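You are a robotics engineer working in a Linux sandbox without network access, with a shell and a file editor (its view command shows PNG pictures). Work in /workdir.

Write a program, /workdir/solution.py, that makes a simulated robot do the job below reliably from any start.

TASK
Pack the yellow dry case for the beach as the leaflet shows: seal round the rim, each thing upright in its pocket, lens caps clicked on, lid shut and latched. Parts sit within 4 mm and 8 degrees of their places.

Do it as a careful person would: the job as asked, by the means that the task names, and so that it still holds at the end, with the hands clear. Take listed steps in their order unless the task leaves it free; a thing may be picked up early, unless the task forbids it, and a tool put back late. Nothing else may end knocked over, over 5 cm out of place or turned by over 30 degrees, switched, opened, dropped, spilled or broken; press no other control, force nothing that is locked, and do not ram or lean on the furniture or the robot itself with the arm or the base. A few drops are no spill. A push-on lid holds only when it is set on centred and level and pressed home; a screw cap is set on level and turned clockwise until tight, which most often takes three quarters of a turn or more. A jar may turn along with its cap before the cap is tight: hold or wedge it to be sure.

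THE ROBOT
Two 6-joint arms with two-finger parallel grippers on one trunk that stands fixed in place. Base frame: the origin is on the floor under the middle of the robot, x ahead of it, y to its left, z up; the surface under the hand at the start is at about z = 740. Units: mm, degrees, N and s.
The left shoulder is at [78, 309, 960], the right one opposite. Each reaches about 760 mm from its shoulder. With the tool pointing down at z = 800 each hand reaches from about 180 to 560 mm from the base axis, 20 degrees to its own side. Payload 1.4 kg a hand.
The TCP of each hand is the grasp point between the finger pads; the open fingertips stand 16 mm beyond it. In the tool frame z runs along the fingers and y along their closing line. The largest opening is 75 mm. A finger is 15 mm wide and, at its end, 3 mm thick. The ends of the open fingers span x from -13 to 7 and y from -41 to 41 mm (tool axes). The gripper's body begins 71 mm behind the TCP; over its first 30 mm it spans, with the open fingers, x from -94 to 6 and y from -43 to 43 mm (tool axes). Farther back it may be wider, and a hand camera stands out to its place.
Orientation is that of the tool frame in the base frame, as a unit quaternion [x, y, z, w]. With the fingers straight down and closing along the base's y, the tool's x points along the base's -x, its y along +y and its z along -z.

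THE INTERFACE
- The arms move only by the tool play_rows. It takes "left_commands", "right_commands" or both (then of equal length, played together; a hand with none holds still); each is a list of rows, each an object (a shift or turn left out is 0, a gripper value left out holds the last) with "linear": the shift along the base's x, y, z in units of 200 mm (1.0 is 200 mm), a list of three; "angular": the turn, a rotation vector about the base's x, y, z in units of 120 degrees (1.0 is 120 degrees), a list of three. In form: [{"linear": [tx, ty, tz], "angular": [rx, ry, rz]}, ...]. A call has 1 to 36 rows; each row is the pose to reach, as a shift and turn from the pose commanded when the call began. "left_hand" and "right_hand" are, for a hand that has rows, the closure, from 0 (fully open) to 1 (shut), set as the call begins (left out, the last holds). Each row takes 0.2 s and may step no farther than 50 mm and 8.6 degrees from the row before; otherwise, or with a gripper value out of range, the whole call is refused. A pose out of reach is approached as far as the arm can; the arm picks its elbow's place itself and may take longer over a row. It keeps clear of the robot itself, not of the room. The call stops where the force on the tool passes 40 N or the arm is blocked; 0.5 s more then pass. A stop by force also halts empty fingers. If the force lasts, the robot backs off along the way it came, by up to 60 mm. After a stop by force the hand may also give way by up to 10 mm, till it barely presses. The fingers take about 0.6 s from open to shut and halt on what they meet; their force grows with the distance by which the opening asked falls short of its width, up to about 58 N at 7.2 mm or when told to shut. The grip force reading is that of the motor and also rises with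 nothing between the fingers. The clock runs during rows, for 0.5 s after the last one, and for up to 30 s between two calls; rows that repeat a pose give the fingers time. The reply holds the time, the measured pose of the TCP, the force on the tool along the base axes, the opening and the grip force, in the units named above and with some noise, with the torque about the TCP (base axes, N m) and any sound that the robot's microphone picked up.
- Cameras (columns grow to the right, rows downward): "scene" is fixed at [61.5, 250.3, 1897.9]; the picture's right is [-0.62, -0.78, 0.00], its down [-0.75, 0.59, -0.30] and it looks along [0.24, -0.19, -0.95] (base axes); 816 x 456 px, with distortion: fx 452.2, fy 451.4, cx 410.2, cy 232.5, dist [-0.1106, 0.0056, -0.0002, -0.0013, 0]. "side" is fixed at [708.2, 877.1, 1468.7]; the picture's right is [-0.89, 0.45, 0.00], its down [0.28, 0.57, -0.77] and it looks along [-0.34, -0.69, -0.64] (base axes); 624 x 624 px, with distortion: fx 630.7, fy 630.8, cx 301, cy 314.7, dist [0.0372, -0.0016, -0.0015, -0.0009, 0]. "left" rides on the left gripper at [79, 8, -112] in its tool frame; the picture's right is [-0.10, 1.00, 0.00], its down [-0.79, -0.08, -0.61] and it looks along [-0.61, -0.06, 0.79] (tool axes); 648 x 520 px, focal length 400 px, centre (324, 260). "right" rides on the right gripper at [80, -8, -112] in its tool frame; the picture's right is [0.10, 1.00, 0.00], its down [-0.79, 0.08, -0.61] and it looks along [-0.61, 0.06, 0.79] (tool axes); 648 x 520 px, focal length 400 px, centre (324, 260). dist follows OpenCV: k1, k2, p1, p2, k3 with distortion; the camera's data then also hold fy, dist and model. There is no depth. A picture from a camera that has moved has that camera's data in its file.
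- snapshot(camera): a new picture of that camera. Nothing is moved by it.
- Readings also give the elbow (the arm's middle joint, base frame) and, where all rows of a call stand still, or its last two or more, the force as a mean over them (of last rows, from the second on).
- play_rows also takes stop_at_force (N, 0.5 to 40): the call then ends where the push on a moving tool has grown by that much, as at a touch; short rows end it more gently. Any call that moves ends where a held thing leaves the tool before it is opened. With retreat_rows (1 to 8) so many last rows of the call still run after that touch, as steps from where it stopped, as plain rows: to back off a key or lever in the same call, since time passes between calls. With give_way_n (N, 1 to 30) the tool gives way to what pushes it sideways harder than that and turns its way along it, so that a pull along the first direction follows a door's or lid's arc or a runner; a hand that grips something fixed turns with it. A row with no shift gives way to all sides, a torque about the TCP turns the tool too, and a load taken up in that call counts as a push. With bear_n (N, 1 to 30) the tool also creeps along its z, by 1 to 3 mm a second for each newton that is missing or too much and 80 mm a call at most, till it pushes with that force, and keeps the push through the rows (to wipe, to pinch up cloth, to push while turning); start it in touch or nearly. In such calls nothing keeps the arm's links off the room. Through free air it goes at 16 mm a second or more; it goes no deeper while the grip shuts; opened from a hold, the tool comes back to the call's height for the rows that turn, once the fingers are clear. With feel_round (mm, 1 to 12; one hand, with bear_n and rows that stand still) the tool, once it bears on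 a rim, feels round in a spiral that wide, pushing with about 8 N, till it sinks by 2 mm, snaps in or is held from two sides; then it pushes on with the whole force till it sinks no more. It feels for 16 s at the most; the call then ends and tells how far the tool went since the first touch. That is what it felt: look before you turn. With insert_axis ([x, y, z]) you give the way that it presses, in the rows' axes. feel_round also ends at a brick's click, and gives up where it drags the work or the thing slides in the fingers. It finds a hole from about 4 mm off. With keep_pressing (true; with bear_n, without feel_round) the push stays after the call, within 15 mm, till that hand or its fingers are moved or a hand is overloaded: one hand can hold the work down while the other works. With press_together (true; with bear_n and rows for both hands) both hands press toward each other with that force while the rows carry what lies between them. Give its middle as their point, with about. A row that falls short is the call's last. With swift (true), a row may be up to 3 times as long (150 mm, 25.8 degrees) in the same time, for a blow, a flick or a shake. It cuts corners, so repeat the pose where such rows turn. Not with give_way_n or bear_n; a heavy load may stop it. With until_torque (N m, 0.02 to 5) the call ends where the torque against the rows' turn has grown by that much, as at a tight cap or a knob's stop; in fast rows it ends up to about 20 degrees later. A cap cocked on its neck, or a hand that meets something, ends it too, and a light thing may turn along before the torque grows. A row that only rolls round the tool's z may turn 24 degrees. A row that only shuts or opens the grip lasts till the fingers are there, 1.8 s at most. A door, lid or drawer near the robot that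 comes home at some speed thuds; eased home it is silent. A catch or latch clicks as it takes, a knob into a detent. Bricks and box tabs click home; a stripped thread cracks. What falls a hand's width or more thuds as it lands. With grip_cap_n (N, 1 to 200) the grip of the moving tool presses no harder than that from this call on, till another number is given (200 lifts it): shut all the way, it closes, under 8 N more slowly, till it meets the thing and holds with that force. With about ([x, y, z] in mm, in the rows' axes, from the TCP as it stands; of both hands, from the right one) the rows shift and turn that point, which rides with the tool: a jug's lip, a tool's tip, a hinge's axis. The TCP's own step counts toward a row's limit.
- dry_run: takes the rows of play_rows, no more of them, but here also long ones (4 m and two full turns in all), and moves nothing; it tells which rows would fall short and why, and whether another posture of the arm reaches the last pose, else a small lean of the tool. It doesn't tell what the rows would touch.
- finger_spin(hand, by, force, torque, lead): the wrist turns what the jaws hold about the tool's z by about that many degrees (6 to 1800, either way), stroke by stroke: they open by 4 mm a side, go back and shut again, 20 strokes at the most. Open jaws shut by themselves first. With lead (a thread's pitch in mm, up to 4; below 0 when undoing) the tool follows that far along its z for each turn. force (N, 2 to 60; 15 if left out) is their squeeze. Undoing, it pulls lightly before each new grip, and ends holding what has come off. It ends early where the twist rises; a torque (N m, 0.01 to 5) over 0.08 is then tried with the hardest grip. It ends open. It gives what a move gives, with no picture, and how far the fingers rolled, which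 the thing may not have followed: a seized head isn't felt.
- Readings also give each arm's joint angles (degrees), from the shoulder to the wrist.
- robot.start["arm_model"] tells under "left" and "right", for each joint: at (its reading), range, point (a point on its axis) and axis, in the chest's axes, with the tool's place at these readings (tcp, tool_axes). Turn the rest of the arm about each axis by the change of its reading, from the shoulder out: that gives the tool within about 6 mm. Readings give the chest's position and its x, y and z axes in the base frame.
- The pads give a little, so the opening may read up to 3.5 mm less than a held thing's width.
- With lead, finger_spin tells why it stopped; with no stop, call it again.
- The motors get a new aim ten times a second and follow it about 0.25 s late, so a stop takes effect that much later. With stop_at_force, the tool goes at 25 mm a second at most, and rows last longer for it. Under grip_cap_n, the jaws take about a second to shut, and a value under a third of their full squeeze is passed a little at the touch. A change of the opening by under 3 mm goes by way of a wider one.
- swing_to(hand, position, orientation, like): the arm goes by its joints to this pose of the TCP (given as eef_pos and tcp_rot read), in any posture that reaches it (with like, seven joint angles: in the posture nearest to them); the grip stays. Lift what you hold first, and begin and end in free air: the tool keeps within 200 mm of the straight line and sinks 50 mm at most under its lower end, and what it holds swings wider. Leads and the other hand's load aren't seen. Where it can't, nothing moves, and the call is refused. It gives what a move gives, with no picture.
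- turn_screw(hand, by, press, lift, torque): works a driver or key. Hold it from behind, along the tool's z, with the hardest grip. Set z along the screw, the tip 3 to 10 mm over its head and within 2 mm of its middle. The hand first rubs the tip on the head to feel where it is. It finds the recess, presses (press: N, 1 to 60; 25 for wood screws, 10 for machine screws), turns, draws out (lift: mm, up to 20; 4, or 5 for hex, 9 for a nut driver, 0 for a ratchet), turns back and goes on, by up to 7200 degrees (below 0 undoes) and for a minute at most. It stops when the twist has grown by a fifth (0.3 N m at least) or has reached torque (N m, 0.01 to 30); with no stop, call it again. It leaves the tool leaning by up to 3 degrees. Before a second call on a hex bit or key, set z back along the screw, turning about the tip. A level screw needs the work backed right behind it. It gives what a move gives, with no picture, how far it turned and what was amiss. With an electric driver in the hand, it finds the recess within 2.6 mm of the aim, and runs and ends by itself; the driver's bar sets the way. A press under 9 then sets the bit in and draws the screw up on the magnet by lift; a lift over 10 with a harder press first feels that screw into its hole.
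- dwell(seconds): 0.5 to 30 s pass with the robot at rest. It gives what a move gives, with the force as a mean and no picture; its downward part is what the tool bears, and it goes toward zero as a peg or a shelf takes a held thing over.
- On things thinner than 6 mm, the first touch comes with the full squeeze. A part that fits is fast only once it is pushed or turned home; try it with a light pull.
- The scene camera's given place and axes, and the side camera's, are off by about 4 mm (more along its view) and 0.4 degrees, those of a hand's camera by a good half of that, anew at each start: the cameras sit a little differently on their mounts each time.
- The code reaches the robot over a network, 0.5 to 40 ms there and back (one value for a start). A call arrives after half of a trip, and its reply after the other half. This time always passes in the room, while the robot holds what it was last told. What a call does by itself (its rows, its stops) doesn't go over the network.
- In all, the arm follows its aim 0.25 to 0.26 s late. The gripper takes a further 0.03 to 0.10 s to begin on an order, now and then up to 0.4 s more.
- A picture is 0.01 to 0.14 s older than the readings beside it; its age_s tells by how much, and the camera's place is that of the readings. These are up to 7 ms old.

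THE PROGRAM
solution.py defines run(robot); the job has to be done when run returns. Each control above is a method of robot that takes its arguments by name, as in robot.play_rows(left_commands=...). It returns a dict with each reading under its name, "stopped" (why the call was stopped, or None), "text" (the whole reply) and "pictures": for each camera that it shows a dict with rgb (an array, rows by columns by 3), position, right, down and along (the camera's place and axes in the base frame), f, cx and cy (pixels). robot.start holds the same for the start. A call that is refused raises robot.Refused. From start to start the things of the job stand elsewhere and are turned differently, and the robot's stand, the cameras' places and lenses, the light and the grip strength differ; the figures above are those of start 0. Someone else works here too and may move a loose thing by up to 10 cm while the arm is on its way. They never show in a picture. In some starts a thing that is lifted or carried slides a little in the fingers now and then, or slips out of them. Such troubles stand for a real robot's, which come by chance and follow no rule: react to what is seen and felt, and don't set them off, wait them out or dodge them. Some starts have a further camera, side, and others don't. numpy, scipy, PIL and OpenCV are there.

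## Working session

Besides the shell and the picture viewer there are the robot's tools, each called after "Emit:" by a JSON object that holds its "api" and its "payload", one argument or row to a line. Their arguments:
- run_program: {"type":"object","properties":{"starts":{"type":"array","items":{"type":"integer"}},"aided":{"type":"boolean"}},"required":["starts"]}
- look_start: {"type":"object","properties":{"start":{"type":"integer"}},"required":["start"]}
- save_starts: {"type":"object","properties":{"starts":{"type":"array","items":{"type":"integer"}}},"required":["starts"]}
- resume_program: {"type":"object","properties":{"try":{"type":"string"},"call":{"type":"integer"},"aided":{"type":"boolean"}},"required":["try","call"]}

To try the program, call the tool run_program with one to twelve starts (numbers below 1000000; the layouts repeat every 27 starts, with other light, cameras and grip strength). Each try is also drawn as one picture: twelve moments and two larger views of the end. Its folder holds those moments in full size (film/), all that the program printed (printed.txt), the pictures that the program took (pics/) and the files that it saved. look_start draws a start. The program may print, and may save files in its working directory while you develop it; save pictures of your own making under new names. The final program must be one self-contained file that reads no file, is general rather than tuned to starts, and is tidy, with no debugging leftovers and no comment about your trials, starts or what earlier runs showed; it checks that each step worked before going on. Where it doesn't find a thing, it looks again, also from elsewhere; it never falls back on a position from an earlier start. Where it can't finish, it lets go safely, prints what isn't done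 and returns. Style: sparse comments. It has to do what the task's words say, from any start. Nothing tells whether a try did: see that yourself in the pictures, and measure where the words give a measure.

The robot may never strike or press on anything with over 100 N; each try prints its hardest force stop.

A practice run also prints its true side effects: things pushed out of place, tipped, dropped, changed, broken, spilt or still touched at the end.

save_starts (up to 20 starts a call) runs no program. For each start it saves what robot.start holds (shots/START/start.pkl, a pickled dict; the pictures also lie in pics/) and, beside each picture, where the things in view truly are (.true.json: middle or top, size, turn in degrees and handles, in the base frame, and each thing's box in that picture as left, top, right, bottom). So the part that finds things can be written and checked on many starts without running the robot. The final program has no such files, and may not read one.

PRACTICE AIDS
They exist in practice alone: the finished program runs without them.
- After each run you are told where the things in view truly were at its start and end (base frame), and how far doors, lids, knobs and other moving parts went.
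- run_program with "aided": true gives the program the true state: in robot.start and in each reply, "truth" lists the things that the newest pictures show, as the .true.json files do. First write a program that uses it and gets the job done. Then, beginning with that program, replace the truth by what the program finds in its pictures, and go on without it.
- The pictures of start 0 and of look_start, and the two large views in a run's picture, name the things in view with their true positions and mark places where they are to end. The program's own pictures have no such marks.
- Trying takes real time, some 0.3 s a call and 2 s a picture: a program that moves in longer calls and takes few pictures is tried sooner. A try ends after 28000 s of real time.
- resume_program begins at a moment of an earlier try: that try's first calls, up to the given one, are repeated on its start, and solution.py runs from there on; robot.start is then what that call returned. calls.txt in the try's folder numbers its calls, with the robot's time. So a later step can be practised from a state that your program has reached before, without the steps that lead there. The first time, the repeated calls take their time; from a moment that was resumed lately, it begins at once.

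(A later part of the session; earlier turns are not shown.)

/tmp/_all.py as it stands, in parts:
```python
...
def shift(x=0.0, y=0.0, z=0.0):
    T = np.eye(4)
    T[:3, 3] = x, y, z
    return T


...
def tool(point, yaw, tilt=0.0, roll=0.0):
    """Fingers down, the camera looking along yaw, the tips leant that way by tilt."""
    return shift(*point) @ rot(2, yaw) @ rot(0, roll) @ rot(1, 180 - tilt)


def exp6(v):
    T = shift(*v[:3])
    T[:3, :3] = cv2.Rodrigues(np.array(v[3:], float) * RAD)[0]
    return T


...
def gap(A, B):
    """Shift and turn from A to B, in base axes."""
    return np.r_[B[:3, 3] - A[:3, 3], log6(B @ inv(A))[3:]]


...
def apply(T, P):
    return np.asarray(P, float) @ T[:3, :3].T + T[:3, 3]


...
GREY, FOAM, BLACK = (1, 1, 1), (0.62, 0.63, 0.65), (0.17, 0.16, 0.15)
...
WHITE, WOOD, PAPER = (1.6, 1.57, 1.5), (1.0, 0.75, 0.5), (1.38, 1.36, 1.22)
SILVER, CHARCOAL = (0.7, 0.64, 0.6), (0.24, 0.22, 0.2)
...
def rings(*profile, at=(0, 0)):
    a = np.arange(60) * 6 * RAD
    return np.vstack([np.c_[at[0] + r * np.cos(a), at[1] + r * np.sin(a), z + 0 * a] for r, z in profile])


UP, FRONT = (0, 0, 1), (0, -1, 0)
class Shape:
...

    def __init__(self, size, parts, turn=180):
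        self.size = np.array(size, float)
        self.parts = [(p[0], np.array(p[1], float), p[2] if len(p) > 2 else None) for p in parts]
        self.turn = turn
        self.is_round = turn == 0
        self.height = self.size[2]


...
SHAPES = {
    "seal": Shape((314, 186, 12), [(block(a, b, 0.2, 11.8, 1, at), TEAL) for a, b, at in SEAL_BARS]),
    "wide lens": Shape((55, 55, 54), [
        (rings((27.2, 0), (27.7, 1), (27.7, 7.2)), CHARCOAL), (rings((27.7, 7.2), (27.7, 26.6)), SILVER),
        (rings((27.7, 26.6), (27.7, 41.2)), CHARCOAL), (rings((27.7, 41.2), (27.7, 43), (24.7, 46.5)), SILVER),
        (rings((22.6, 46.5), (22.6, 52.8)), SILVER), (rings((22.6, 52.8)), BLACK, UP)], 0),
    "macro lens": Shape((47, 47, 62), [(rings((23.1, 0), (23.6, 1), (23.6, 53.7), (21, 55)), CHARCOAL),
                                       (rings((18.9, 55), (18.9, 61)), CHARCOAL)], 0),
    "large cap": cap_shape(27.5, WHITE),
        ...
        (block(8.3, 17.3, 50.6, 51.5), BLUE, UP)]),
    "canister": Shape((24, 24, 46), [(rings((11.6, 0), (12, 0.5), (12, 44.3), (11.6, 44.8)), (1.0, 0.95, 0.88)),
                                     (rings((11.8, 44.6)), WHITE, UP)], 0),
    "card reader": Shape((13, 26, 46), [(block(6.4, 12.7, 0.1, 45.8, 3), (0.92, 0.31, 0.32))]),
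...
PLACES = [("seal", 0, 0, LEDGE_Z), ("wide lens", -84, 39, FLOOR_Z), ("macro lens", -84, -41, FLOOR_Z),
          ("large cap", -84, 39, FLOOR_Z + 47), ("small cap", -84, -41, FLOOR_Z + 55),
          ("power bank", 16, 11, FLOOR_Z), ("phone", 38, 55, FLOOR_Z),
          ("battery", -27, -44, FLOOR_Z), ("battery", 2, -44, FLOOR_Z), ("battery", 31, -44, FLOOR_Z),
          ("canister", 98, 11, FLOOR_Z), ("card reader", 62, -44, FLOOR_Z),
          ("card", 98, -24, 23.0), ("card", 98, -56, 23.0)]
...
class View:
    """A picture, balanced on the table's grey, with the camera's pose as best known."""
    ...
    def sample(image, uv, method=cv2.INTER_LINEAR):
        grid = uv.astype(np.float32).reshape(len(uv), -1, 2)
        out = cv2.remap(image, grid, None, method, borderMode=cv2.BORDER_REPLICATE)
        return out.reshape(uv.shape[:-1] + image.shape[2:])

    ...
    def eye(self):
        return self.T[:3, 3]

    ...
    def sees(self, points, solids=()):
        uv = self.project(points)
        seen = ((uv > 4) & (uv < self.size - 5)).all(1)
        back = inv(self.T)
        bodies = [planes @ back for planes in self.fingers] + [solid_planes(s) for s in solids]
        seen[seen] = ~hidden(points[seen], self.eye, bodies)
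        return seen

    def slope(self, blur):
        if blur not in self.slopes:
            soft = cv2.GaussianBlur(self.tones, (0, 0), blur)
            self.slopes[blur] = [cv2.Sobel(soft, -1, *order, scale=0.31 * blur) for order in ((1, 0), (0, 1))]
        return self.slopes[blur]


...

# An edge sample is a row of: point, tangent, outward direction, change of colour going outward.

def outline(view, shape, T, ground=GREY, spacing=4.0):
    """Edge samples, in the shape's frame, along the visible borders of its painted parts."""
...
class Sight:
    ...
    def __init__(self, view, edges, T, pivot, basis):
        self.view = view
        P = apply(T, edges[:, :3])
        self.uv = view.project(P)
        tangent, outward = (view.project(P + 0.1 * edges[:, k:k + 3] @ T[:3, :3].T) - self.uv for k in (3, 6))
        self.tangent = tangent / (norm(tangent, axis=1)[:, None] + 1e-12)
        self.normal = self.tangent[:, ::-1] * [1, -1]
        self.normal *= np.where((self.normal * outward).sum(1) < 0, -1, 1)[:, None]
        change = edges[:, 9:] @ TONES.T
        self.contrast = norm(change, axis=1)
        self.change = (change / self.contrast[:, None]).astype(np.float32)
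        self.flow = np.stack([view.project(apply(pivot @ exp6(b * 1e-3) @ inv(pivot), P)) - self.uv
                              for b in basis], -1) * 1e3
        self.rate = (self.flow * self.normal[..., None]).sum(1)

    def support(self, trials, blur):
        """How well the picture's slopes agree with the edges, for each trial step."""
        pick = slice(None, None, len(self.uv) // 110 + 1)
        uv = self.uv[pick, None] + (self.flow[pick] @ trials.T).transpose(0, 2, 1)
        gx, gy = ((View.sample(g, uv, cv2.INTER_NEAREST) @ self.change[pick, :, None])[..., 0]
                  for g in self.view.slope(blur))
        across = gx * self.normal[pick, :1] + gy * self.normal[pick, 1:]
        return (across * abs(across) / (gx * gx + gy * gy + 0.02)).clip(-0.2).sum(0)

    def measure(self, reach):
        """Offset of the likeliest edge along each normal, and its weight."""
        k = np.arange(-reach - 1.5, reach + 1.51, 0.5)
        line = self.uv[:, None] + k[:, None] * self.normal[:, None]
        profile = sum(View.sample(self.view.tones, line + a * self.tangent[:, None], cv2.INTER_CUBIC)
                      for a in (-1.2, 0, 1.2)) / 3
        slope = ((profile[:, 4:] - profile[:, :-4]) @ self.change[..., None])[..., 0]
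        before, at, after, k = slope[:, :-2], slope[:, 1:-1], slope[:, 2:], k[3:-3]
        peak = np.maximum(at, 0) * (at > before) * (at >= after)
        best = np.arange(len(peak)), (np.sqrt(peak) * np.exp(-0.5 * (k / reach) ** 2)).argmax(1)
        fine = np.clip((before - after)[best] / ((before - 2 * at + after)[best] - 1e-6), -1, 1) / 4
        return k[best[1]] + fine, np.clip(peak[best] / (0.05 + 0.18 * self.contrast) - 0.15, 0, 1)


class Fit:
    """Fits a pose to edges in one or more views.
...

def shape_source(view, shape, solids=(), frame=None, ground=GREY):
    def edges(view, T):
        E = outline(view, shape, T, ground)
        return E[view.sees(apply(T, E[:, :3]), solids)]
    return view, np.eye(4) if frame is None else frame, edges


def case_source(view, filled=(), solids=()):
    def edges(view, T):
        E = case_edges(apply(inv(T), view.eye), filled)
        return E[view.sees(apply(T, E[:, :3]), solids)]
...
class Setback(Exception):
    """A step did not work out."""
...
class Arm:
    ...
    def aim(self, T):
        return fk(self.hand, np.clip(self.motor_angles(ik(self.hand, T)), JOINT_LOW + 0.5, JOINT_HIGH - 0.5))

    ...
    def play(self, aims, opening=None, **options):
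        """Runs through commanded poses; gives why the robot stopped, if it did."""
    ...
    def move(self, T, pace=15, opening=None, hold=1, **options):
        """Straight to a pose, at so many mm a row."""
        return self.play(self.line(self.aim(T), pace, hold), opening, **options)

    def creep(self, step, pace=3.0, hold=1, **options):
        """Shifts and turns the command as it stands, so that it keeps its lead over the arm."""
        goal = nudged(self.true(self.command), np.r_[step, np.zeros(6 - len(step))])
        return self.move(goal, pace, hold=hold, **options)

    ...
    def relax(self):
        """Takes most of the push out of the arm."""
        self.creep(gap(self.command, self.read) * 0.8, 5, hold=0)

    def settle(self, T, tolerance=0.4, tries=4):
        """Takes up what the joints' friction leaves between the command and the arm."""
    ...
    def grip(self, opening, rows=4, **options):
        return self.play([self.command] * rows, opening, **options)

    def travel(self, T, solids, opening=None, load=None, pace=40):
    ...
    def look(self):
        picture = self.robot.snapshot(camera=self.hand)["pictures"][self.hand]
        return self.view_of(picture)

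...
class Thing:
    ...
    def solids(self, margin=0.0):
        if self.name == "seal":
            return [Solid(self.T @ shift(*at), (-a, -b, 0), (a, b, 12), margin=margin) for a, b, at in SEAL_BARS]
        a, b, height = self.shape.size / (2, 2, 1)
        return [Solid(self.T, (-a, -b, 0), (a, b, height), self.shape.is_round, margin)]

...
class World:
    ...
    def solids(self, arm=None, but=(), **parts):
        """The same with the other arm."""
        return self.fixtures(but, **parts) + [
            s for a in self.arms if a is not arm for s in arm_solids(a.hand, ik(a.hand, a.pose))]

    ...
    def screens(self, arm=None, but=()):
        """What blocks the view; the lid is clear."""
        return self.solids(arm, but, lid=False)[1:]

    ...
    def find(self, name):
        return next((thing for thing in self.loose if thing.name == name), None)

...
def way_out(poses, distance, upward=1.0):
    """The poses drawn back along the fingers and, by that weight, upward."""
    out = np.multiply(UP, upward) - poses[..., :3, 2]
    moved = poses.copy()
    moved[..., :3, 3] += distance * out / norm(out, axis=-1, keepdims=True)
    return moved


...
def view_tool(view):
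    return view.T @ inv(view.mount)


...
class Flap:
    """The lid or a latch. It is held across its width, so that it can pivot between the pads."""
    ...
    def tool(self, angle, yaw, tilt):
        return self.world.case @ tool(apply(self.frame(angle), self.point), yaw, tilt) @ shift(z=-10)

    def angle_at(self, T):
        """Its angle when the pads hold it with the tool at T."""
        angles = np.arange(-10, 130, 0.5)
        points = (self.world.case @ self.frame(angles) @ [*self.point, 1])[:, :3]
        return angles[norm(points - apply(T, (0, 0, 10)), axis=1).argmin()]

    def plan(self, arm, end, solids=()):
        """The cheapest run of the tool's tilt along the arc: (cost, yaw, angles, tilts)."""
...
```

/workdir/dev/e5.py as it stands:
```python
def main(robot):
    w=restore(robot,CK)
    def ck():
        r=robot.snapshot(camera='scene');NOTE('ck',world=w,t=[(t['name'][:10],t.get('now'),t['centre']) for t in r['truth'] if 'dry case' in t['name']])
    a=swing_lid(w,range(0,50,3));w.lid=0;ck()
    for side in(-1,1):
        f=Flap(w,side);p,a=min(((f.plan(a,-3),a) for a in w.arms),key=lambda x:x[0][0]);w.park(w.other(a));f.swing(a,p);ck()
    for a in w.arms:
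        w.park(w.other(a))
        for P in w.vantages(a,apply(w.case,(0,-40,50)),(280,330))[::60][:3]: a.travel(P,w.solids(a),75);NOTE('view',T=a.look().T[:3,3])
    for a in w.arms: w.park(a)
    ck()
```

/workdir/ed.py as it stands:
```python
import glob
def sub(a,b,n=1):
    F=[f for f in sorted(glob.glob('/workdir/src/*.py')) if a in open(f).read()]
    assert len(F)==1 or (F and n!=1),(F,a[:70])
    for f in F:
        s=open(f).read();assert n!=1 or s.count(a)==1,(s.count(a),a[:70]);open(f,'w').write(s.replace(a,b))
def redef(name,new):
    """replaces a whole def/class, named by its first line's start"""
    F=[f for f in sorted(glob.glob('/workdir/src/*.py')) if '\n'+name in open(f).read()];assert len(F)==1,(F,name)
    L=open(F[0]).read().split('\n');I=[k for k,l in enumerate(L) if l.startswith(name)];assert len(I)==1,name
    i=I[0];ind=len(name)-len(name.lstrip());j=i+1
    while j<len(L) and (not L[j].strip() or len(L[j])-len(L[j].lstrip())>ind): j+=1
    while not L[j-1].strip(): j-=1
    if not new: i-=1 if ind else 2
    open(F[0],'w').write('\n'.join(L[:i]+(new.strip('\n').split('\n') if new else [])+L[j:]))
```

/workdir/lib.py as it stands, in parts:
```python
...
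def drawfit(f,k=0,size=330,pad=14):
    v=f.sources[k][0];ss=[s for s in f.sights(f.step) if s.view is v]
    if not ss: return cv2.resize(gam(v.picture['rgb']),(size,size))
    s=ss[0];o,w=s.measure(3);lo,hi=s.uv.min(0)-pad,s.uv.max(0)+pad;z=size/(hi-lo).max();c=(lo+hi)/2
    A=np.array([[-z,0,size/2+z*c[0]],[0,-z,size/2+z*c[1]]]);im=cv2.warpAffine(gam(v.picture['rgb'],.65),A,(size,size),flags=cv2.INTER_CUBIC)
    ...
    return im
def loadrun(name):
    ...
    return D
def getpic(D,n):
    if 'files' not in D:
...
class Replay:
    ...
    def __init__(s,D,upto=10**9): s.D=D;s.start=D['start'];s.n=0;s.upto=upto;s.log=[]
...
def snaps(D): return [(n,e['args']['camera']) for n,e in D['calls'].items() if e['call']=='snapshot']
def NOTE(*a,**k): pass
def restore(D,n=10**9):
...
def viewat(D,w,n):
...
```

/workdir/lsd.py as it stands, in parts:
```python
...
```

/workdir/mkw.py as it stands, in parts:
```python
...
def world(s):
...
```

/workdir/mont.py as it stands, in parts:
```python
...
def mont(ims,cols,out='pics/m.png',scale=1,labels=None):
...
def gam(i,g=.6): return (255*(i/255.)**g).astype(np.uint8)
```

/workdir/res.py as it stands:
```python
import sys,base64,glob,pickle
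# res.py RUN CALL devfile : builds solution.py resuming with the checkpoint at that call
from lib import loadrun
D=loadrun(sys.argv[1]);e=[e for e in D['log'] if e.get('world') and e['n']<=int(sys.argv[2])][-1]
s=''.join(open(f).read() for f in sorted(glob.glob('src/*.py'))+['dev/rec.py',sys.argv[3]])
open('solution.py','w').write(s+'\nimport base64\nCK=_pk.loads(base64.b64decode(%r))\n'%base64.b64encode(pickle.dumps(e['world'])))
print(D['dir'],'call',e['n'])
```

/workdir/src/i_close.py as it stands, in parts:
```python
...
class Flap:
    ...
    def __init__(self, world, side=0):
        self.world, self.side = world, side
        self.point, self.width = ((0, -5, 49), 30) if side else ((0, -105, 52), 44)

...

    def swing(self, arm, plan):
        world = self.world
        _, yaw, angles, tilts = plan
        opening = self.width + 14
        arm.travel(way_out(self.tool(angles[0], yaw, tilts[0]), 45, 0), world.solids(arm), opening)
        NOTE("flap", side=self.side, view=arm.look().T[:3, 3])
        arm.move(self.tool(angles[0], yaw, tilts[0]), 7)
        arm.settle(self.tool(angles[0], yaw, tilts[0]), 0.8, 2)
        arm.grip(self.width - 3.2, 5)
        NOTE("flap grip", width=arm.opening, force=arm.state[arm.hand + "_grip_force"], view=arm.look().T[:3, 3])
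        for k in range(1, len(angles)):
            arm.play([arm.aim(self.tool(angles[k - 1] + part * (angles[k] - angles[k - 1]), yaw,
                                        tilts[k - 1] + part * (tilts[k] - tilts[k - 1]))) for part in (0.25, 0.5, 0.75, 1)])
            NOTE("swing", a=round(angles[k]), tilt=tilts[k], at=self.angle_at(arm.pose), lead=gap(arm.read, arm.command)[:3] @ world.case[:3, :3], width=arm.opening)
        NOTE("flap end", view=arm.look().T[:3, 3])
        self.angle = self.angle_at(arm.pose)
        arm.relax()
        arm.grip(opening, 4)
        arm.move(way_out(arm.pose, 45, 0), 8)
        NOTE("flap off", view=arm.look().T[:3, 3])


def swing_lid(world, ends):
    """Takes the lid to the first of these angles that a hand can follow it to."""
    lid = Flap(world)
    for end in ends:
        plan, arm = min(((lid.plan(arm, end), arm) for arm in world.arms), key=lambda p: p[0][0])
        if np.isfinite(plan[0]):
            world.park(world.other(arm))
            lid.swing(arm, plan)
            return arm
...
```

```bash
cd /workdir; cut -c1-170 runs/013_start14/o.txt | head -48; python3 - <<'E'
from lib import *
D=loadrun('013');S=[x for x in snaps(D) if x[1]!='scene'][:12]
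mont([cv2.resize(gam(getpic(D,n)['rgb'])[::-1,::-1],(340,272)) for n,c in S],4,labels=[n for n,c in S])
E
```

```text
2 flap side=0 view=[432.1 65. 1021.5]
7 flap grip width=43.8 force=22.7 view=[466.2 65.7 988.8]
8 swing a=114 tilt=42.5 at=115.0 lead=[-0.5 -2.5 0.5] width=43.8
9 swing a=107 tilt=40.0 at=107.5 lead=[-0.8 -3.5 0.2] width=43.8
10 swing a=99 tilt=35.0 at=100.0 lead=[-0.9 -5. -0. ] width=43.8
11 swing a=91 tilt=32.5 at=93.0 lead=[-1.3 -7.6 -0.8] width=43.8
12 swing a=83 tilt=30.0 at=85.5 lead=[-1.2 -8.2 -2. ] width=43.8
13 swing a=76 tilt=27.5 at=78.5 lead=[-1.4 -9.1 -3.5] width=43.8
14 swing a=68 tilt=25.0 at=70.5 lead=[-1. -8.1 -4.8] width=43.8
15 swing a=60 tilt=22.5 at=61.0 lead=[0.3 -2.4 -3.5] width=43.8
16 swing a=52 tilt=22.5 at=52.0 lead=[1.1 3.1 -0.9] width=43.8
17 swing a=45 tilt=22.5 at=44.0 lead=[1. 4.4 0.1] width=43.8
18 swing a=37 tilt=22.5 at=36.0 lead=[1. 5.1 0.5] width=43.8
19 swing a=29 tilt=22.5 at=28.5 lead=[1.1 4.9 1. ] width=43.8
20 swing a=21 tilt=25.0 at=20.5 lead=[0.1 5.2 1. ] width=43.8
21 swing a=14 tilt=27.5 at=13.0 lead=[0.4 4.7 1.5] width=43.8
22 swing a=6 tilt=30.0 at=5.5 lead=[0.2 4.6 1.2] width=43.8
23 flap end view=[157.5 62.8 879.8]
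25 TEXT heard: thud
27 flap off view=[136.2 62.6 916.9]
28 ck t=[('dry case', None, [390.0, 49.0, 766.0]), ('left dry c', 65.0, [265.0, 118.0, 769.0])]
30 flap side=-1 view=[257.9 126.9 972.4]
31 TEXT stopped in row 5 (left hand): the force on the tool passed its limit at 53 N (the readings are from after the stop); the commanded pose is now the measured one
32 TEXT stopped in row 6 (left hand): the force on the tool passed its limit at 46 N (the readings are from after the stop); the commanded pose is now the measured one
34 flap grip width=27.3 force=4.5 view=[247.6 127.6 971.7]
35 TEXT stopped in row 2 (left hand): the force on the tool passed its limit at 44 N (the readings are from after the stop); the commanded pose is now the measured one
35 swing a=57 tilt=-30.0 at=28.0 lead=[0. 0. 0.] width=26.2
36 TEXT stopped in row 2 (left hand): the force on the tool passed its limit at 42 N (the readings are from after the stop); the commanded pose is now the measured one
36 swing a=50 tilt=-30.0 at=28.5 lead=[0. 0. 0.] width=26.2
37 TEXT stopped in row 2 (left hand): the force on the tool passed its limit at 54 N (the readings are from after the stop); the commanded pose is now the measured one
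37 swing a=42 tilt=-30.0 at=29.5 lead=[0. 0. 0.] width=26.2
38 TEXT stopped in row 2 (left hand): the force on the tool passed its limit at 48 N (the readings are from after the stop); the commanded pose is now the measured one
38 swing a=35 tilt=-30.0 at=31.0 lead=[0. 0. 0.] width=26.2
39 swing a=27 tilt=-30.0 at=30.0 lead=[6.6 24.5 -31.6] width=25.9
40 swing a=20 tilt=-30.0 at=27.5 lead=[7.3 28.2 -31.9] width=26.2
41 swing a=12 tilt=-30.0 at=26.0 lead=[8.3 32.6 -32.3] width=26.2
42 swing a=5 tilt=-30.0 at=21.0 lead=[7.8 29.2 -28.3] width=26.2
43 swing a=-3 tilt=-30.0 at=17.0 lead=[7.5 29. -27. ] width=26.2
44 flap end view=[274.3 137.2 982.6]
48 flap off view=[306.1 134. 996.4]
49 ck t=[('dry case', None, [390.0, 49.0, 766.0]), ('left dry c', 65.0, [265.0, 118.0, 769.0])]
51 flap side=1 view=[263.9 0.3 974. ]
52 TEXT stopped in row 6 (left hand): the force on the tool passed its limit at 50 N (the readings are from after the stop); the commanded pose is now the measured one
53 TEXT stopped in row 8 (left hand): the force on the tool passed its limit at 44 N (the readings are from after the stop); the commanded pose is now the measured one
55 flap grip width=26.9 force=0.0 view=[251.4 4. 974. ]
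56 TEXT stopped in row 2 (left hand): the force on the tool passed its limit at 44 N (the readings are from after the stop); the commanded pose is now the measured one
56 swing a=57 tilt=-30.0 at=26.0 lead=[0. 0. 0.] width=25.9
57 TEXT stopped in row 2 (left hand): the force on the tool passed its limit at 44 N (the readings are from after the stop); the commanded pose is now the measured one
```

View /workdir/pics/m.png

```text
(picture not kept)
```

```bash
cd /workdir && cat > t.py <<'E'
from mkw import *
D=loadrun('013');w=restore(D,28);print([Flap(w,-1).plan(a,-3)[0] for a in w.arms])
for s in (0,13,14,15,17,20,1,3,11,18):
    w=world(s);w.loose=[w.find('stand')];w.filled=list(PLACES);w.lid=0;o=[]
    for side in(-1,1):
        f=Flap(w,side)
        for a in w.arms:
            for end in range(0,40,2):
                p=f.plan(a,end)
                if p[0]<1e9: break
            o.append(f'{end}:{p[0]:.0f}{"-+"[p[1]>0]}{p[3][0]}/{p[3][-1]}' if np.isfinite(p[0]) else 'X')
    print(s,*o)
E
python3 t.py
```

```text
[np.float64(inf), np.float64(inf)]
0 0:1+12.5/27.5 0:1+12.5/27.5 0:1+12.5/27.5 0:1+12.5/27.5
13 0:1+12.5/27.5 0:1+12.5/27.5 0:0--5.0/-5.0 0:0+15.0/32.5
14 0:1+12.5/27.5 0:1+12.5/27.5 0:1+12.5/27.5 0:1+12.5/27.5
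15 0:1+12.5/27.5 0:1+12.5/27.5 0:1+12.5/27.5 0:1+12.5/27.5
17 0:1+12.5/27.5 X 0:1+12.5/27.5 0:1+12.5/27.5
20 0:1+12.5/27.5 0:1+12.5/27.5 0:1+12.5/27.5 0:1+12.5/27.5
1 0:0+17.5/35.0 0:0+20.0/35.0 0:0+17.5/35.0 0:0+17.5/35.0
3 0:0--10.0/-15.0 0:0+27.5/35.0 0:0--7.5/-12.5 0:0+27.5/35.0
11 0:0-5.0/5.0 0:0+17.5/35.0 X 0:0+17.5/35.0
18 0:0-17.5/12.5 0:0+17.5/35.0 X 0:0--17.5/-30.0
```

```bash
cd /workdir && python3 - <<'E'
from ed import *
redef('    def swing(self','''
    def swing(self, arm, plan):
        world = self.world
        cost, yaw, angles, tilts = plan
        if not np.isfinite(cost):
            raise Setback("no hand can follow the %s" % self.name)
        opening, first = self.width + 14, self.tool(angles[0], yaw, tilts[0])
        arm.travel(way_out(first, 45, 0), world.solids(arm), opening)
        stopped = arm.move(first, 6) or norm(gap(arm.pose, first)[:3]) > 6
        if not stopped:
            arm.settle(first, 0.8, 2)
            arm.grip(self.width - 3.2, 5)
            NOTE("flap grip", width=arm.opening, force=arm.state[arm.hand + "_grip_force"], view=arm.look().T[:3, 3])
        for k in range(1, len(angles)):
            if stopped or arm.opening < self.width - 2 or norm(gap(arm.read, arm.command)[:3]) > 20:
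                break
            parts = np.interp(k - np.array([0.75, 0.5, 0.25, 0]), range(len(angles)), angles + 1j * tilts)
            stopped = arm.play([arm.aim(self.tool(part.real, yaw, part.imag)) for part in parts])
            self.angle = self.angle_at(arm.pose)
            NOTE("swing", a=round(angles[k]), tilt=tilts[k], at=self.angle, lead=gap(arm.read, arm.command)[:3] @ world.case[:3, :3], width=arm.opening)
        if self.side:
            for k in range(4):
                arm.creep(world.case[:3, 1] * 3, 2)
                NOTE("push", at=self.angle_at(arm.pose), lead=gap(arm.read, arm.command)[:3] @ world.case[:3, :3])
        NOTE("flap end", view=arm.look().T[:3, 3])
        arm.relax()
        arm.grip(opening, 4)
        arm.move(way_out(arm.pose, 45, 0), 8)
        NOTE("flap off", view=arm.look().T[:3, 3])
''')
sub('''        self.world, self.side = world, side
''','''        self.world, self.side, self.name = world, side, "latch" if side else "lid"
''')
E
sed -i 's/f.plan(a,-3)/f.plan(a,0)/' dev/e5.py; python3 res.py 011_start14 999 dev/e5.py
```

```text
/workdir/runs/011_start14 call 425
```

Emit:
{"api": "resume_program", "payload": {
  "try": "011_start14",
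  "call": 425,
  "aided": true
}}

```text
start 14: the program ran to its end; ended at 871 s after 90 calls; force stops 0; side effects: none; picture: runs/014_start14/film.png
truly, at the start (base frame, mm): dry case middle [390.0, 49.0, 766.0], turned -91.0 degrees; wide lens middle [363.0, 601.0, 767.0], turned 63.0 degrees; macro lens middle [197.0, 82.0, 771.0], turned 81.0 degrees; spare phone middle [434.0, -258.0, 779.0], turned -85.0 degrees; camera card middle [381.0, -223.0, 762.0], turned -85.0 degrees; camera card middle [388.0, -303.0, 762.0], turned -85.0 degrees; orange power bank middle [278.0, -167.0, 769.0], turned -11.0 degrees; spare battery middle [273.0, -358.0, 766.0], turned 20.0 degrees; spare battery middle [214.0, -94.0, 766.0], turned 39.0 degrees; spare battery middle [389.0, -410.0, 766.0], turned -138.0 degrees; pocket card reader middle [209.0, -429.0, 763.0], turned 12.0 degrees; silica gel canister middle [507.0, -307.0, 763.0], turned -92.0 degrees; case seal middle [543.0, 430.0, 746.0], turned 174.0 degrees; large lens cap middle [385.0, 267.0, 746.0], turned 119.0 degrees; small lens cap middle [242.0, 352.0, 746.0], turned -35.0 degrees; left dry case latch middle [265.0, 118.0, 769.0], turned to 65.0 degrees (shut 0.0, open 65.0)
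truly, at the end (base frame, mm): dry case middle [390.0, 49.0, 766.0], turned -91.0 degrees; wide lens middle [431.0, 133.0, 779.0], turned 3.0 degrees; macro lens middle [350.0, 134.0, 783.0], turned -10.0 degrees; spare phone middle [445.0, 10.0, 785.0], turned -90.0 degrees; camera card middle [366.0, -49.0, 779.0], turned -91.0 degrees; camera card middle [333.0, -49.0, 779.0], turned -91.0 degrees; orange power bank middle [401.0, 34.0, 781.0], turned 90.0 degrees; spare battery middle [347.0, 20.0, 778.0], turned 89.0 degrees; spare battery middle [346.0, 76.0, 778.0], turned 89.0 degrees; spare battery middle [346.0, 48.0, 778.0], turned -91.0 degrees; pocket card reader middle [346.0, -13.0, 775.0], turned 89.0 degrees; silica gel canister middle [401.0, -48.0, 775.0], turned -32.0 degrees; case seal middle [391.0, 49.0, 782.0], turned 89.0 degrees; large lens cap middle [431.0, 133.0, 806.0], turned 43.0 degrees; small lens cap middle [350.0, 134.0, 814.0], turned -65.0 degrees; left dry case latch middle [287.0, 119.0, 787.0], turned to 0.0 degrees (shut 0.0, open 65.0)
truly, parts that move: left dry case latch turns from 0 (shut) to 65 (open) degrees: 65 at the start, -0 to 65 on the way, 0 at the end; dry case lid turns from 0 (shut) to 122 (open) degrees: 122 at the start, -0 to 122 on the way, -0 at the end; right dry case latch turns from 0 (shut) to 65 (open) degrees: 65 at the start, 0 to 65 on the way, 0 at the end
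```

```bash
cd /workdir; cut -c1-150 runs/014_start14/o.txt | awk '$1>27' | head -42; python3 - <<'E'
from lib import *
D=loadrun('014');S=[x for x in snaps(D) if x[1]!='scene'][3:15]
mont([cv2.resize(gam(getpic(D,n)['rgb'])[::-1,::-1],(340,272)) for n,c in S],4,labels=[n for n,c in S])
E
```

```text
31 flap grip width=29.7 force=21.9 view=[142. 129.6 878.7]
32 swing a=58 tilt=12.5 at=61.0 lead=[-0.3 0.9 2.7] width=29.7
33 swing a=51 tilt=12.5 at=53.0 lead=[-0.4 0.7 2. ] width=29.7
34 swing a=43 tilt=12.5 at=47.0 lead=[-0.1 1.2 2.8] width=29.7
35 swing a=36 tilt=15.0 at=40.0 lead=[-0.8 2.1 2.6] width=29.7
36 swing a=29 tilt=17.5 at=33.0 lead=[-0.9 2.2 2.7] width=29.7
37 swing a=22 tilt=20.0 at=27.5 lead=[-0.5 3.6 3.5] width=29.7
38 swing a=14 tilt=22.5 at=22.5 lead=[-0.7 5.6 3.7] width=29.7
39 swing a=7 tilt=25.0 at=19.5 lead=[-0.3 9.2 4.1] width=29.7
40 swing a=0 tilt=27.5 at=16.0 lead=[0.5 12.3 4.5] width=29.7
41 push at=13.5 lead=[0.9 13.1 4.3]
42 push at=9.0 lead=[1. 12.6 3.6]
43 push at=1.5 lead=[0.6 9.6 2.8]
44 TEXT heard: click
44 push at=0.0 lead=[0.6 11.4 3.1]
45 flap end view=[164.3 131.3 883.2]
49 flap off view=[142.5 131.2 920.6]
50 ck t=[('dry case', None, [390.0, 49.0, 766.0]), ('left dry c', 0.0, [287.0, 118.0, 787.0])]
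56 flap grip width=29.7 force=20.7 view=[143.6 -5.9 878.5]
57 swing a=58 tilt=12.5 at=63.5 lead=[-1. 2.3 4.2] width=29.7
58 swing a=51 tilt=12.5 at=55.5 lead=[-0.8 1.8 3.6] width=29.7
59 swing a=43 tilt=12.5 at=48.5 lead=[-0.4 2.3 3.8] width=29.7
60 swing a=36 tilt=15.0 at=43.5 lead=[-1.5 4.4 4.7] width=29.7
61 swing a=29 tilt=17.5 at=37.0 lead=[-1.2 4.8 4.7] width=29.7
62 swing a=22 tilt=20.0 at=30.5 lead=[-1.2 5.8 4.6] width=29.7
63 swing a=14 tilt=22.5 at=26.0 lead=[-0.6 7.9 5.2] width=29.7
64 swing a=7 tilt=25.0 at=21.5 lead=[0.2 10.4 6. ] width=29.7
65 swing a=0 tilt=27.5 at=17.5 lead=[0.6 12.9 5.7] width=29.7
66 push at=14.5 lead=[0.3 13.8 5.2]
67 push at=11.0 lead=[0.5 13.7 4.9]
68 push at=6.5 lead=[0.5 13.4 4.3]
69 push at=2.0 lead=[0.4 12.8 3.6]
70 flap end view=[165.1 -4.6 884.8]
71 TEXT heard: click
74 flap off view=[144. -4.1 922.3]
75 ck t=[('dry case', None, [390.0, 49.0, 766.0]), ('right dry ', 0.0, [285.0, -17.0, 787.0])]
77 view T=[350.6 63.9 1068.9]
79 view T=[274. 189.6 1079.2]
81 view T=[366.9 238.8 1155.1]
84 view T=[352.3 43.8 1069.6]
86 view T=[412.8 -57.9 1095.5]
88 view T=[209.2 -83.9 1051.2]
```

View /workdir/pics/m.png

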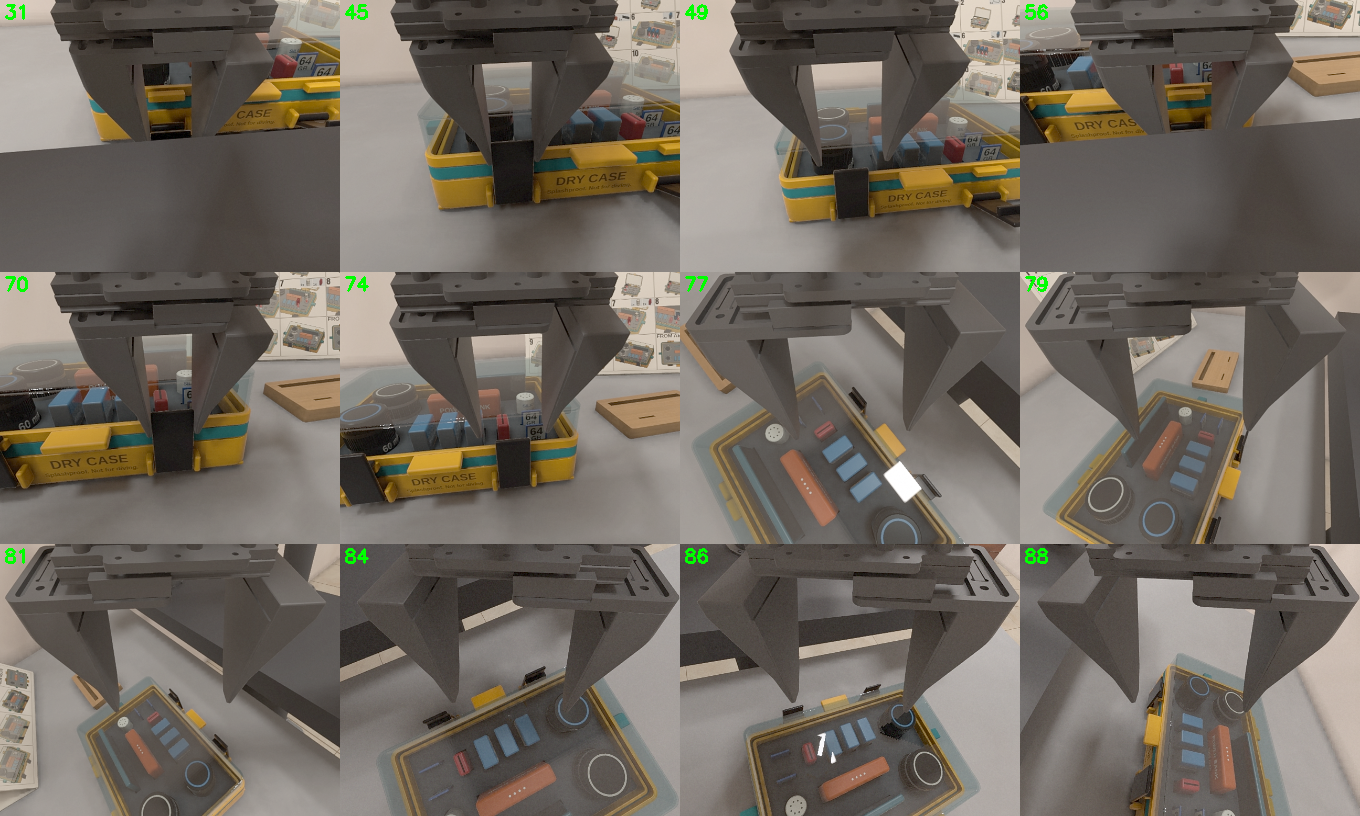

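```bash
cd /workdir && grep "held name=\(canis\|card \[\|card q\|phone\)" runs/011_start14/o.txt | cut -c1-110; python3 mk.py 011_start14 held 124 230 234 333 335 338 382 406 408 412
```

```text
230 held name=phone q=[(0.41), (0.44)] d=[1.2 0. -0.9 0. 1.3 0. ] wide=[1.7 0. -1.4 0. 1.2 0. ] q=0.41/106
232 held name=phone q=[(0.42), (0.5)] d=[-0. 0. 0. 0. -0. 0.] wide=[0.1 0. 1.1 0. -0.2 0. ] q=0.42/108
234 held name=phone q=[(0.45), (0.53)] d=[-0. 0. 0. 0. -0. 0.] wide=[0. 0. 1.4 0. 0.1 0. ] q=0.45/108
333 held name=canister q=[(0.54), (0.64)] d=[-2.7 0. 3.7 0. -0. 0. ] wide=[-2.7 0. 3.7 0. -0. 0. ] q=0.64/62
335 held name=canister q=[(0.28), (0.61)] d=[3.3 0. -0.3 0. -3.7 0. ] wide=[3.3 0. -0.3 0. -3.7 0. ] q=0.61/66
338 held name=canister q=[(0.61), (0.8)] d=[-0.3 0. -4.6 0. 3.7 0. ] wide=[-0.3 0. -4.6 0. 3.7 0. ] q=0.80/66
383 held name=card q=[(0.7), (0.74)] d=[-0.1 0. 0.1 0. 0.1 0. ] wide=[-1.2 0. 0.5 0. 3.3 0. ] q=0.70/21
385 held name=card q=[(0.72), (0.76)] d=[-0. 0. -0. 0. -0. 0.] wide=[-1.1 0. -0.4 0. -0.5 0. ] q=0.72/21
387 held name=card q=[(0.56), (0.68)] d=[-1.4 0. -0.3 0. 0.3 0. ] wide=[-1.4 0. -0.3 0. 0.3 0. ] q=0.68/19
408 held name=card q=[(0.47), (0.76)] d=[3.2 0. 0.4 0. 1.6 0. ] wide=[3.2 0. 0.4 0. 1.6 0. ] q=0.76/25
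410 held name=card q=[(0.75), (0.78)] d=[-0. 0. -0. 0. -0. 0.] wide=[-0.4 0. -0.8 0. -1.1 0. ] q=0.75/26
412 held name=card q=[(0.64), (0.72)] d=[-0. 0. -0. 0. -0. 0.] wide=[-0.8 0. -1.1 0. 0.9 0. ] q=0.64/26
```

View /workdir/pics/m.png

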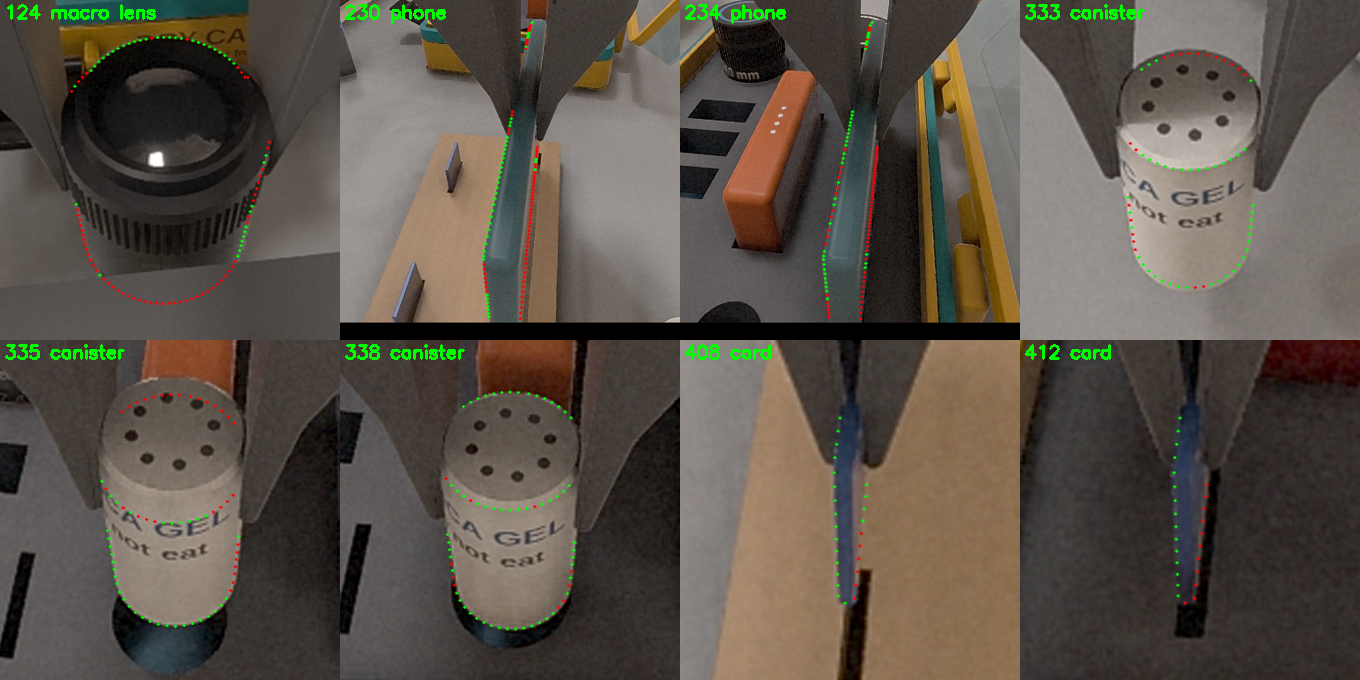

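```bash
cd /workdir && python3 - <<'E'
from ed import *
sub('''# An edge sample is a row of: point, tangent, outward direction, change of colour going outward.
''','''# An edge sample is a row of: point, tangent, outward direction, change of colour going outward.
# A change of zero stands for any change.
''')
sub('''        self.contrast = norm(change, axis=1)
        self.change = (change / self.contrast[:, None]).astype(np.float32)
''','''        self.is_any = ~change.any(1)
        self.contrast = np.where(self.is_any, 0.15, norm(change, axis=1))
        self.change = (change / self.contrast[:, None]).astype(np.float32)
''')
redef('    def support','''
    def strength(self, slopes, pick=slice(None)):
        """The part of the slopes of colour that goes the expected way."""
        either = np.sqrt(np.einsum("...i,...i", slopes, slopes))
        return np.where(self.is_any[pick, None], either, (slopes @ self.change[pick, :, None])[..., 0])

    def support(self, trials, blur):
        """How well the picture's slopes agree with the edges, for each trial step."""
        pick = slice(None, None, len(self.uv) // 110 + 1)
        uv = self.uv[pick, None] + (self.flow[pick] @ trials.T).transpose(0, 2, 1)
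        gx, gy = (View.sample(g, uv, cv2.INTER_NEAREST) for g in self.view.slope(blur))
        nx, ny = self.normal[pick].T[..., None, None].astype(np.float32)
        across, along = self.strength(gx * nx + gy * ny, pick), self.strength(gx * ny - gy * nx, pick)
        faint = np.where(self.is_any[pick, None], 0.005, 0.02)
        return (across * abs(across) / (across ** 2 + along ** 2 + faint)).clip(-0.2).sum(0)
''')
sub("slope = ((profile[:, 4:] - profile[:, :-4]) @ self.change[..., None])[..., 0]","slope = self.strength(profile[:, 4:] - profile[:, :-4])")
redef('def shape_source','''
def shape_source(view, shape, solids=(), frame=None, ground=GREY):
    """With no ground given, any change of colour counts as an edge."""
    def edges(view, T):
        E = outline(view, shape, T, ground or GREY)
        if ground is None or shape.is_pale:
            E[:, 9:] = 0
        return E[view.sees(apply(T, E[:, :3]), solids)]
    return view, np.eye(4) if frame is None else frame, edges
''')
sub("def __init__(self, size, parts, turn=180):","def __init__(self, size, parts, turn=180, is_pale=False):")
sub("        self.turn = turn\n","        self.turn, self.is_pale = turn, is_pale\n")
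sub('''[(rings((11.6, 0), (12, 0.5), (12, 44.3), (11.6, 44.8)), (1.0, 0.95, 0.88)),
                                     (rings((11.8, 44.6)), WHITE, UP)], 0),''','''[(rings((11.5, 0), (12, 0.6), (12, 45.2), (11.5, 45.8)), (1.0, 0.95, 0.88)),
                                     (rings((11.7, 45.6)), WHITE, UP)], 0, True),''')
sub('''(rings((18.9, 55), (18.9, 61)), CHARCOAL)], 0),''','''(rings((18.9, 55), (18.9, 61.3)), CHARCOAL)], 0),''')
E
cat > hf.py <<'E'
from lib import *
ims=[];lab=[]
for name in sys.argv[1:]:
    D=loadrun(name);G=[]
    for e in D['log']:
        if e.get('tag')=='gripped': G.append([])
        if e.get('tag')=='held': G[-1].append(e)
    for g in G:
        g=g[:3];n=g[0]['name'];w=restore(D,g[0]['n']);V=[]
        if n=='seal': continue
        for e in g: a,v=viewat(D,w,e['n']);v.T=e['eye'];V.append(v)
        P=shift(z=10);T0=P@inv(exp6(g[0]['d']))@inv(P)@inv(view_tool(V[0]))@g[0]['T']
        S=[shape_source(v,SHAPES[n],w.screens(a,w.loose),view_tool(v),None) for v in V]
        F=[Fit(S,T0,sp,P) for sp in((1,0,1,0,1,0),(4,0,4,0,9,0),(1.5,.2,1,.2,1,.2))]
        print(n[:8].ljust(8),*[f'{f.quality:.2f} '+' '.join('%4.1f'%x for x in (f.step@f.basis)[f.basis.diagonal()>0])+' |' for f in F])
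        ims.append(drawfit(F[2],1,size=225));lab.append(f'{F[2].quality:.2f}')
mont(ims,6,labels=lab)
E
time python3 hf.py 011_start14 011_start0
```

```text
wide len 0.91  1.4  0.1  0.3 | 0.91  1.4  0.1  0.3 | 0.92  1.4  0.0  0.1 -0.2  0.3 -0.0 |
macro le 0.75  1.6 -2.0 -0.2 | 0.74  2.1 -2.6 -0.9 | 0.76  1.4 -0.1 -1.8  0.2 -0.1  0.0 |
large ca 0.96 -0.1 -0.1 -0.1 | 0.96 -0.1 -0.1 -0.1 | 0.97  0.0  0.1 -0.3 -0.1  0.1 -0.0 |
small ca 0.92 -1.0  0.4  0.1 | 0.92 -1.0  0.4  0.1 | 0.93 -0.8  0.1  0.1  0.0  0.4 -0.0 |
power ba 0.84  0.0 -0.9 -0.7 | 0.83  0.1 -0.9 -0.8 | 0.85 -0.1 -0.1 -1.5 -0.3  0.1 -0.2 |
phone    0.59  1.8 -1.7 -0.0 | 0.61  1.9 -2.3 -0.5 | 0.76  2.4 -0.1 -1.7  0.7 -0.1 -0.2 |
battery  0.66  1.2 -0.8 -0.2 | 0.66  1.3 -1.0 -0.2 | 0.71  1.0  0.6 -0.6  0.3 -0.2  0.1 |
battery  0.73 -0.3 -0.1 -0.2 | 0.73 -0.3 -0.1 -0.2 | 0.69 -0.3 -0.1 -0.1  0.0 -0.2 -0.0 |
battery  0.73  0.5 -0.4 -0.3 | 0.73  0.6 -0.6 -0.4 | 0.68  0.6 -0.0 -0.5  0.1 -0.3  0.0 |
canister 0.86  0.2 -0.3 -0.6 | 0.87  0.2 -0.4 -0.6 | 0.94  0.4 -0.2 -0.7  0.2 -0.6 -0.0 |
card rea 0.88 -0.5 -1.1 -0.3 | 0.88 -0.3 -1.5 -0.6 | 0.91 -0.5 -0.0 -1.2  0.2 -0.3  0.0 |
card     0.84  0.1  0.3 -0.2 | 0.87  0.5  1.5 -2.8 | 0.86  0.3 -0.1  0.1  0.1 -0.2  0.0 |
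card     0.82  3.2  0.9  0.6 | 0.84  4.1  0.8 -1.1 | 0.86  3.7 -0.0  0.6  0.2  0.2  0.0 |
wide len 0.85 -0.9 -0.3  0.3 | 0.85 -0.9 -0.3  0.3 | 0.90 -0.9 -0.1 -0.2 -0.4  0.4  0.0 |
macro le 0.80 -1.0 -0.4 -1.0 | 0.80 -0.8 -0.6 -1.2 | 0.82 -0.8  0.1 -0.6 -0.2 -1.2  0.0 |
large ca 0.95 -1.3 -0.3  0.6 | 0.95 -1.3 -0.3  0.6 | 0.96 -1.3  0.0 -0.4 -0.3  0.6 -0.0 |
small ca 0.92 -0.1  0.0  0.0 | 0.92 -0.1  0.0  0.0 | 0.92 -0.1  0.0  0.0  0.0  0.0  0.0 |
power ba 0.81 -0.6 -1.1  0.3 | 0.80 -0.7 -1.2  0.4 | 0.83 -0.6 -0.1 -2.0  0.0  0.9 -0.2 |
phone    0.55  1.4 -2.8 -0.4 | 0.56  1.3 -4.2 -1.0 | 0.84  2.0 -0.1 -2.2  0.9  0.1 -0.2 |
battery  0.66 -0.4 -0.5  0.4 | 0.67 -0.4 -0.5  0.4 | 0.68 -0.4  0.1 -0.4  0.1  0.4  0.0 |
battery  0.68  0.9 -1.3  0.2 | 0.69  1.2 -1.8  0.1 | 0.71  0.7  0.2 -1.0  0.1  0.3  0.1 |
battery  0.66  0.5 -1.1  0.2 | 0.67  0.8 -1.6  0.1 | 0.66  0.5  0.0 -1.1 -0.0  0.2  0.0 |
real	0m17.280s
user	0m16.875s
sys	0m0.551s
```

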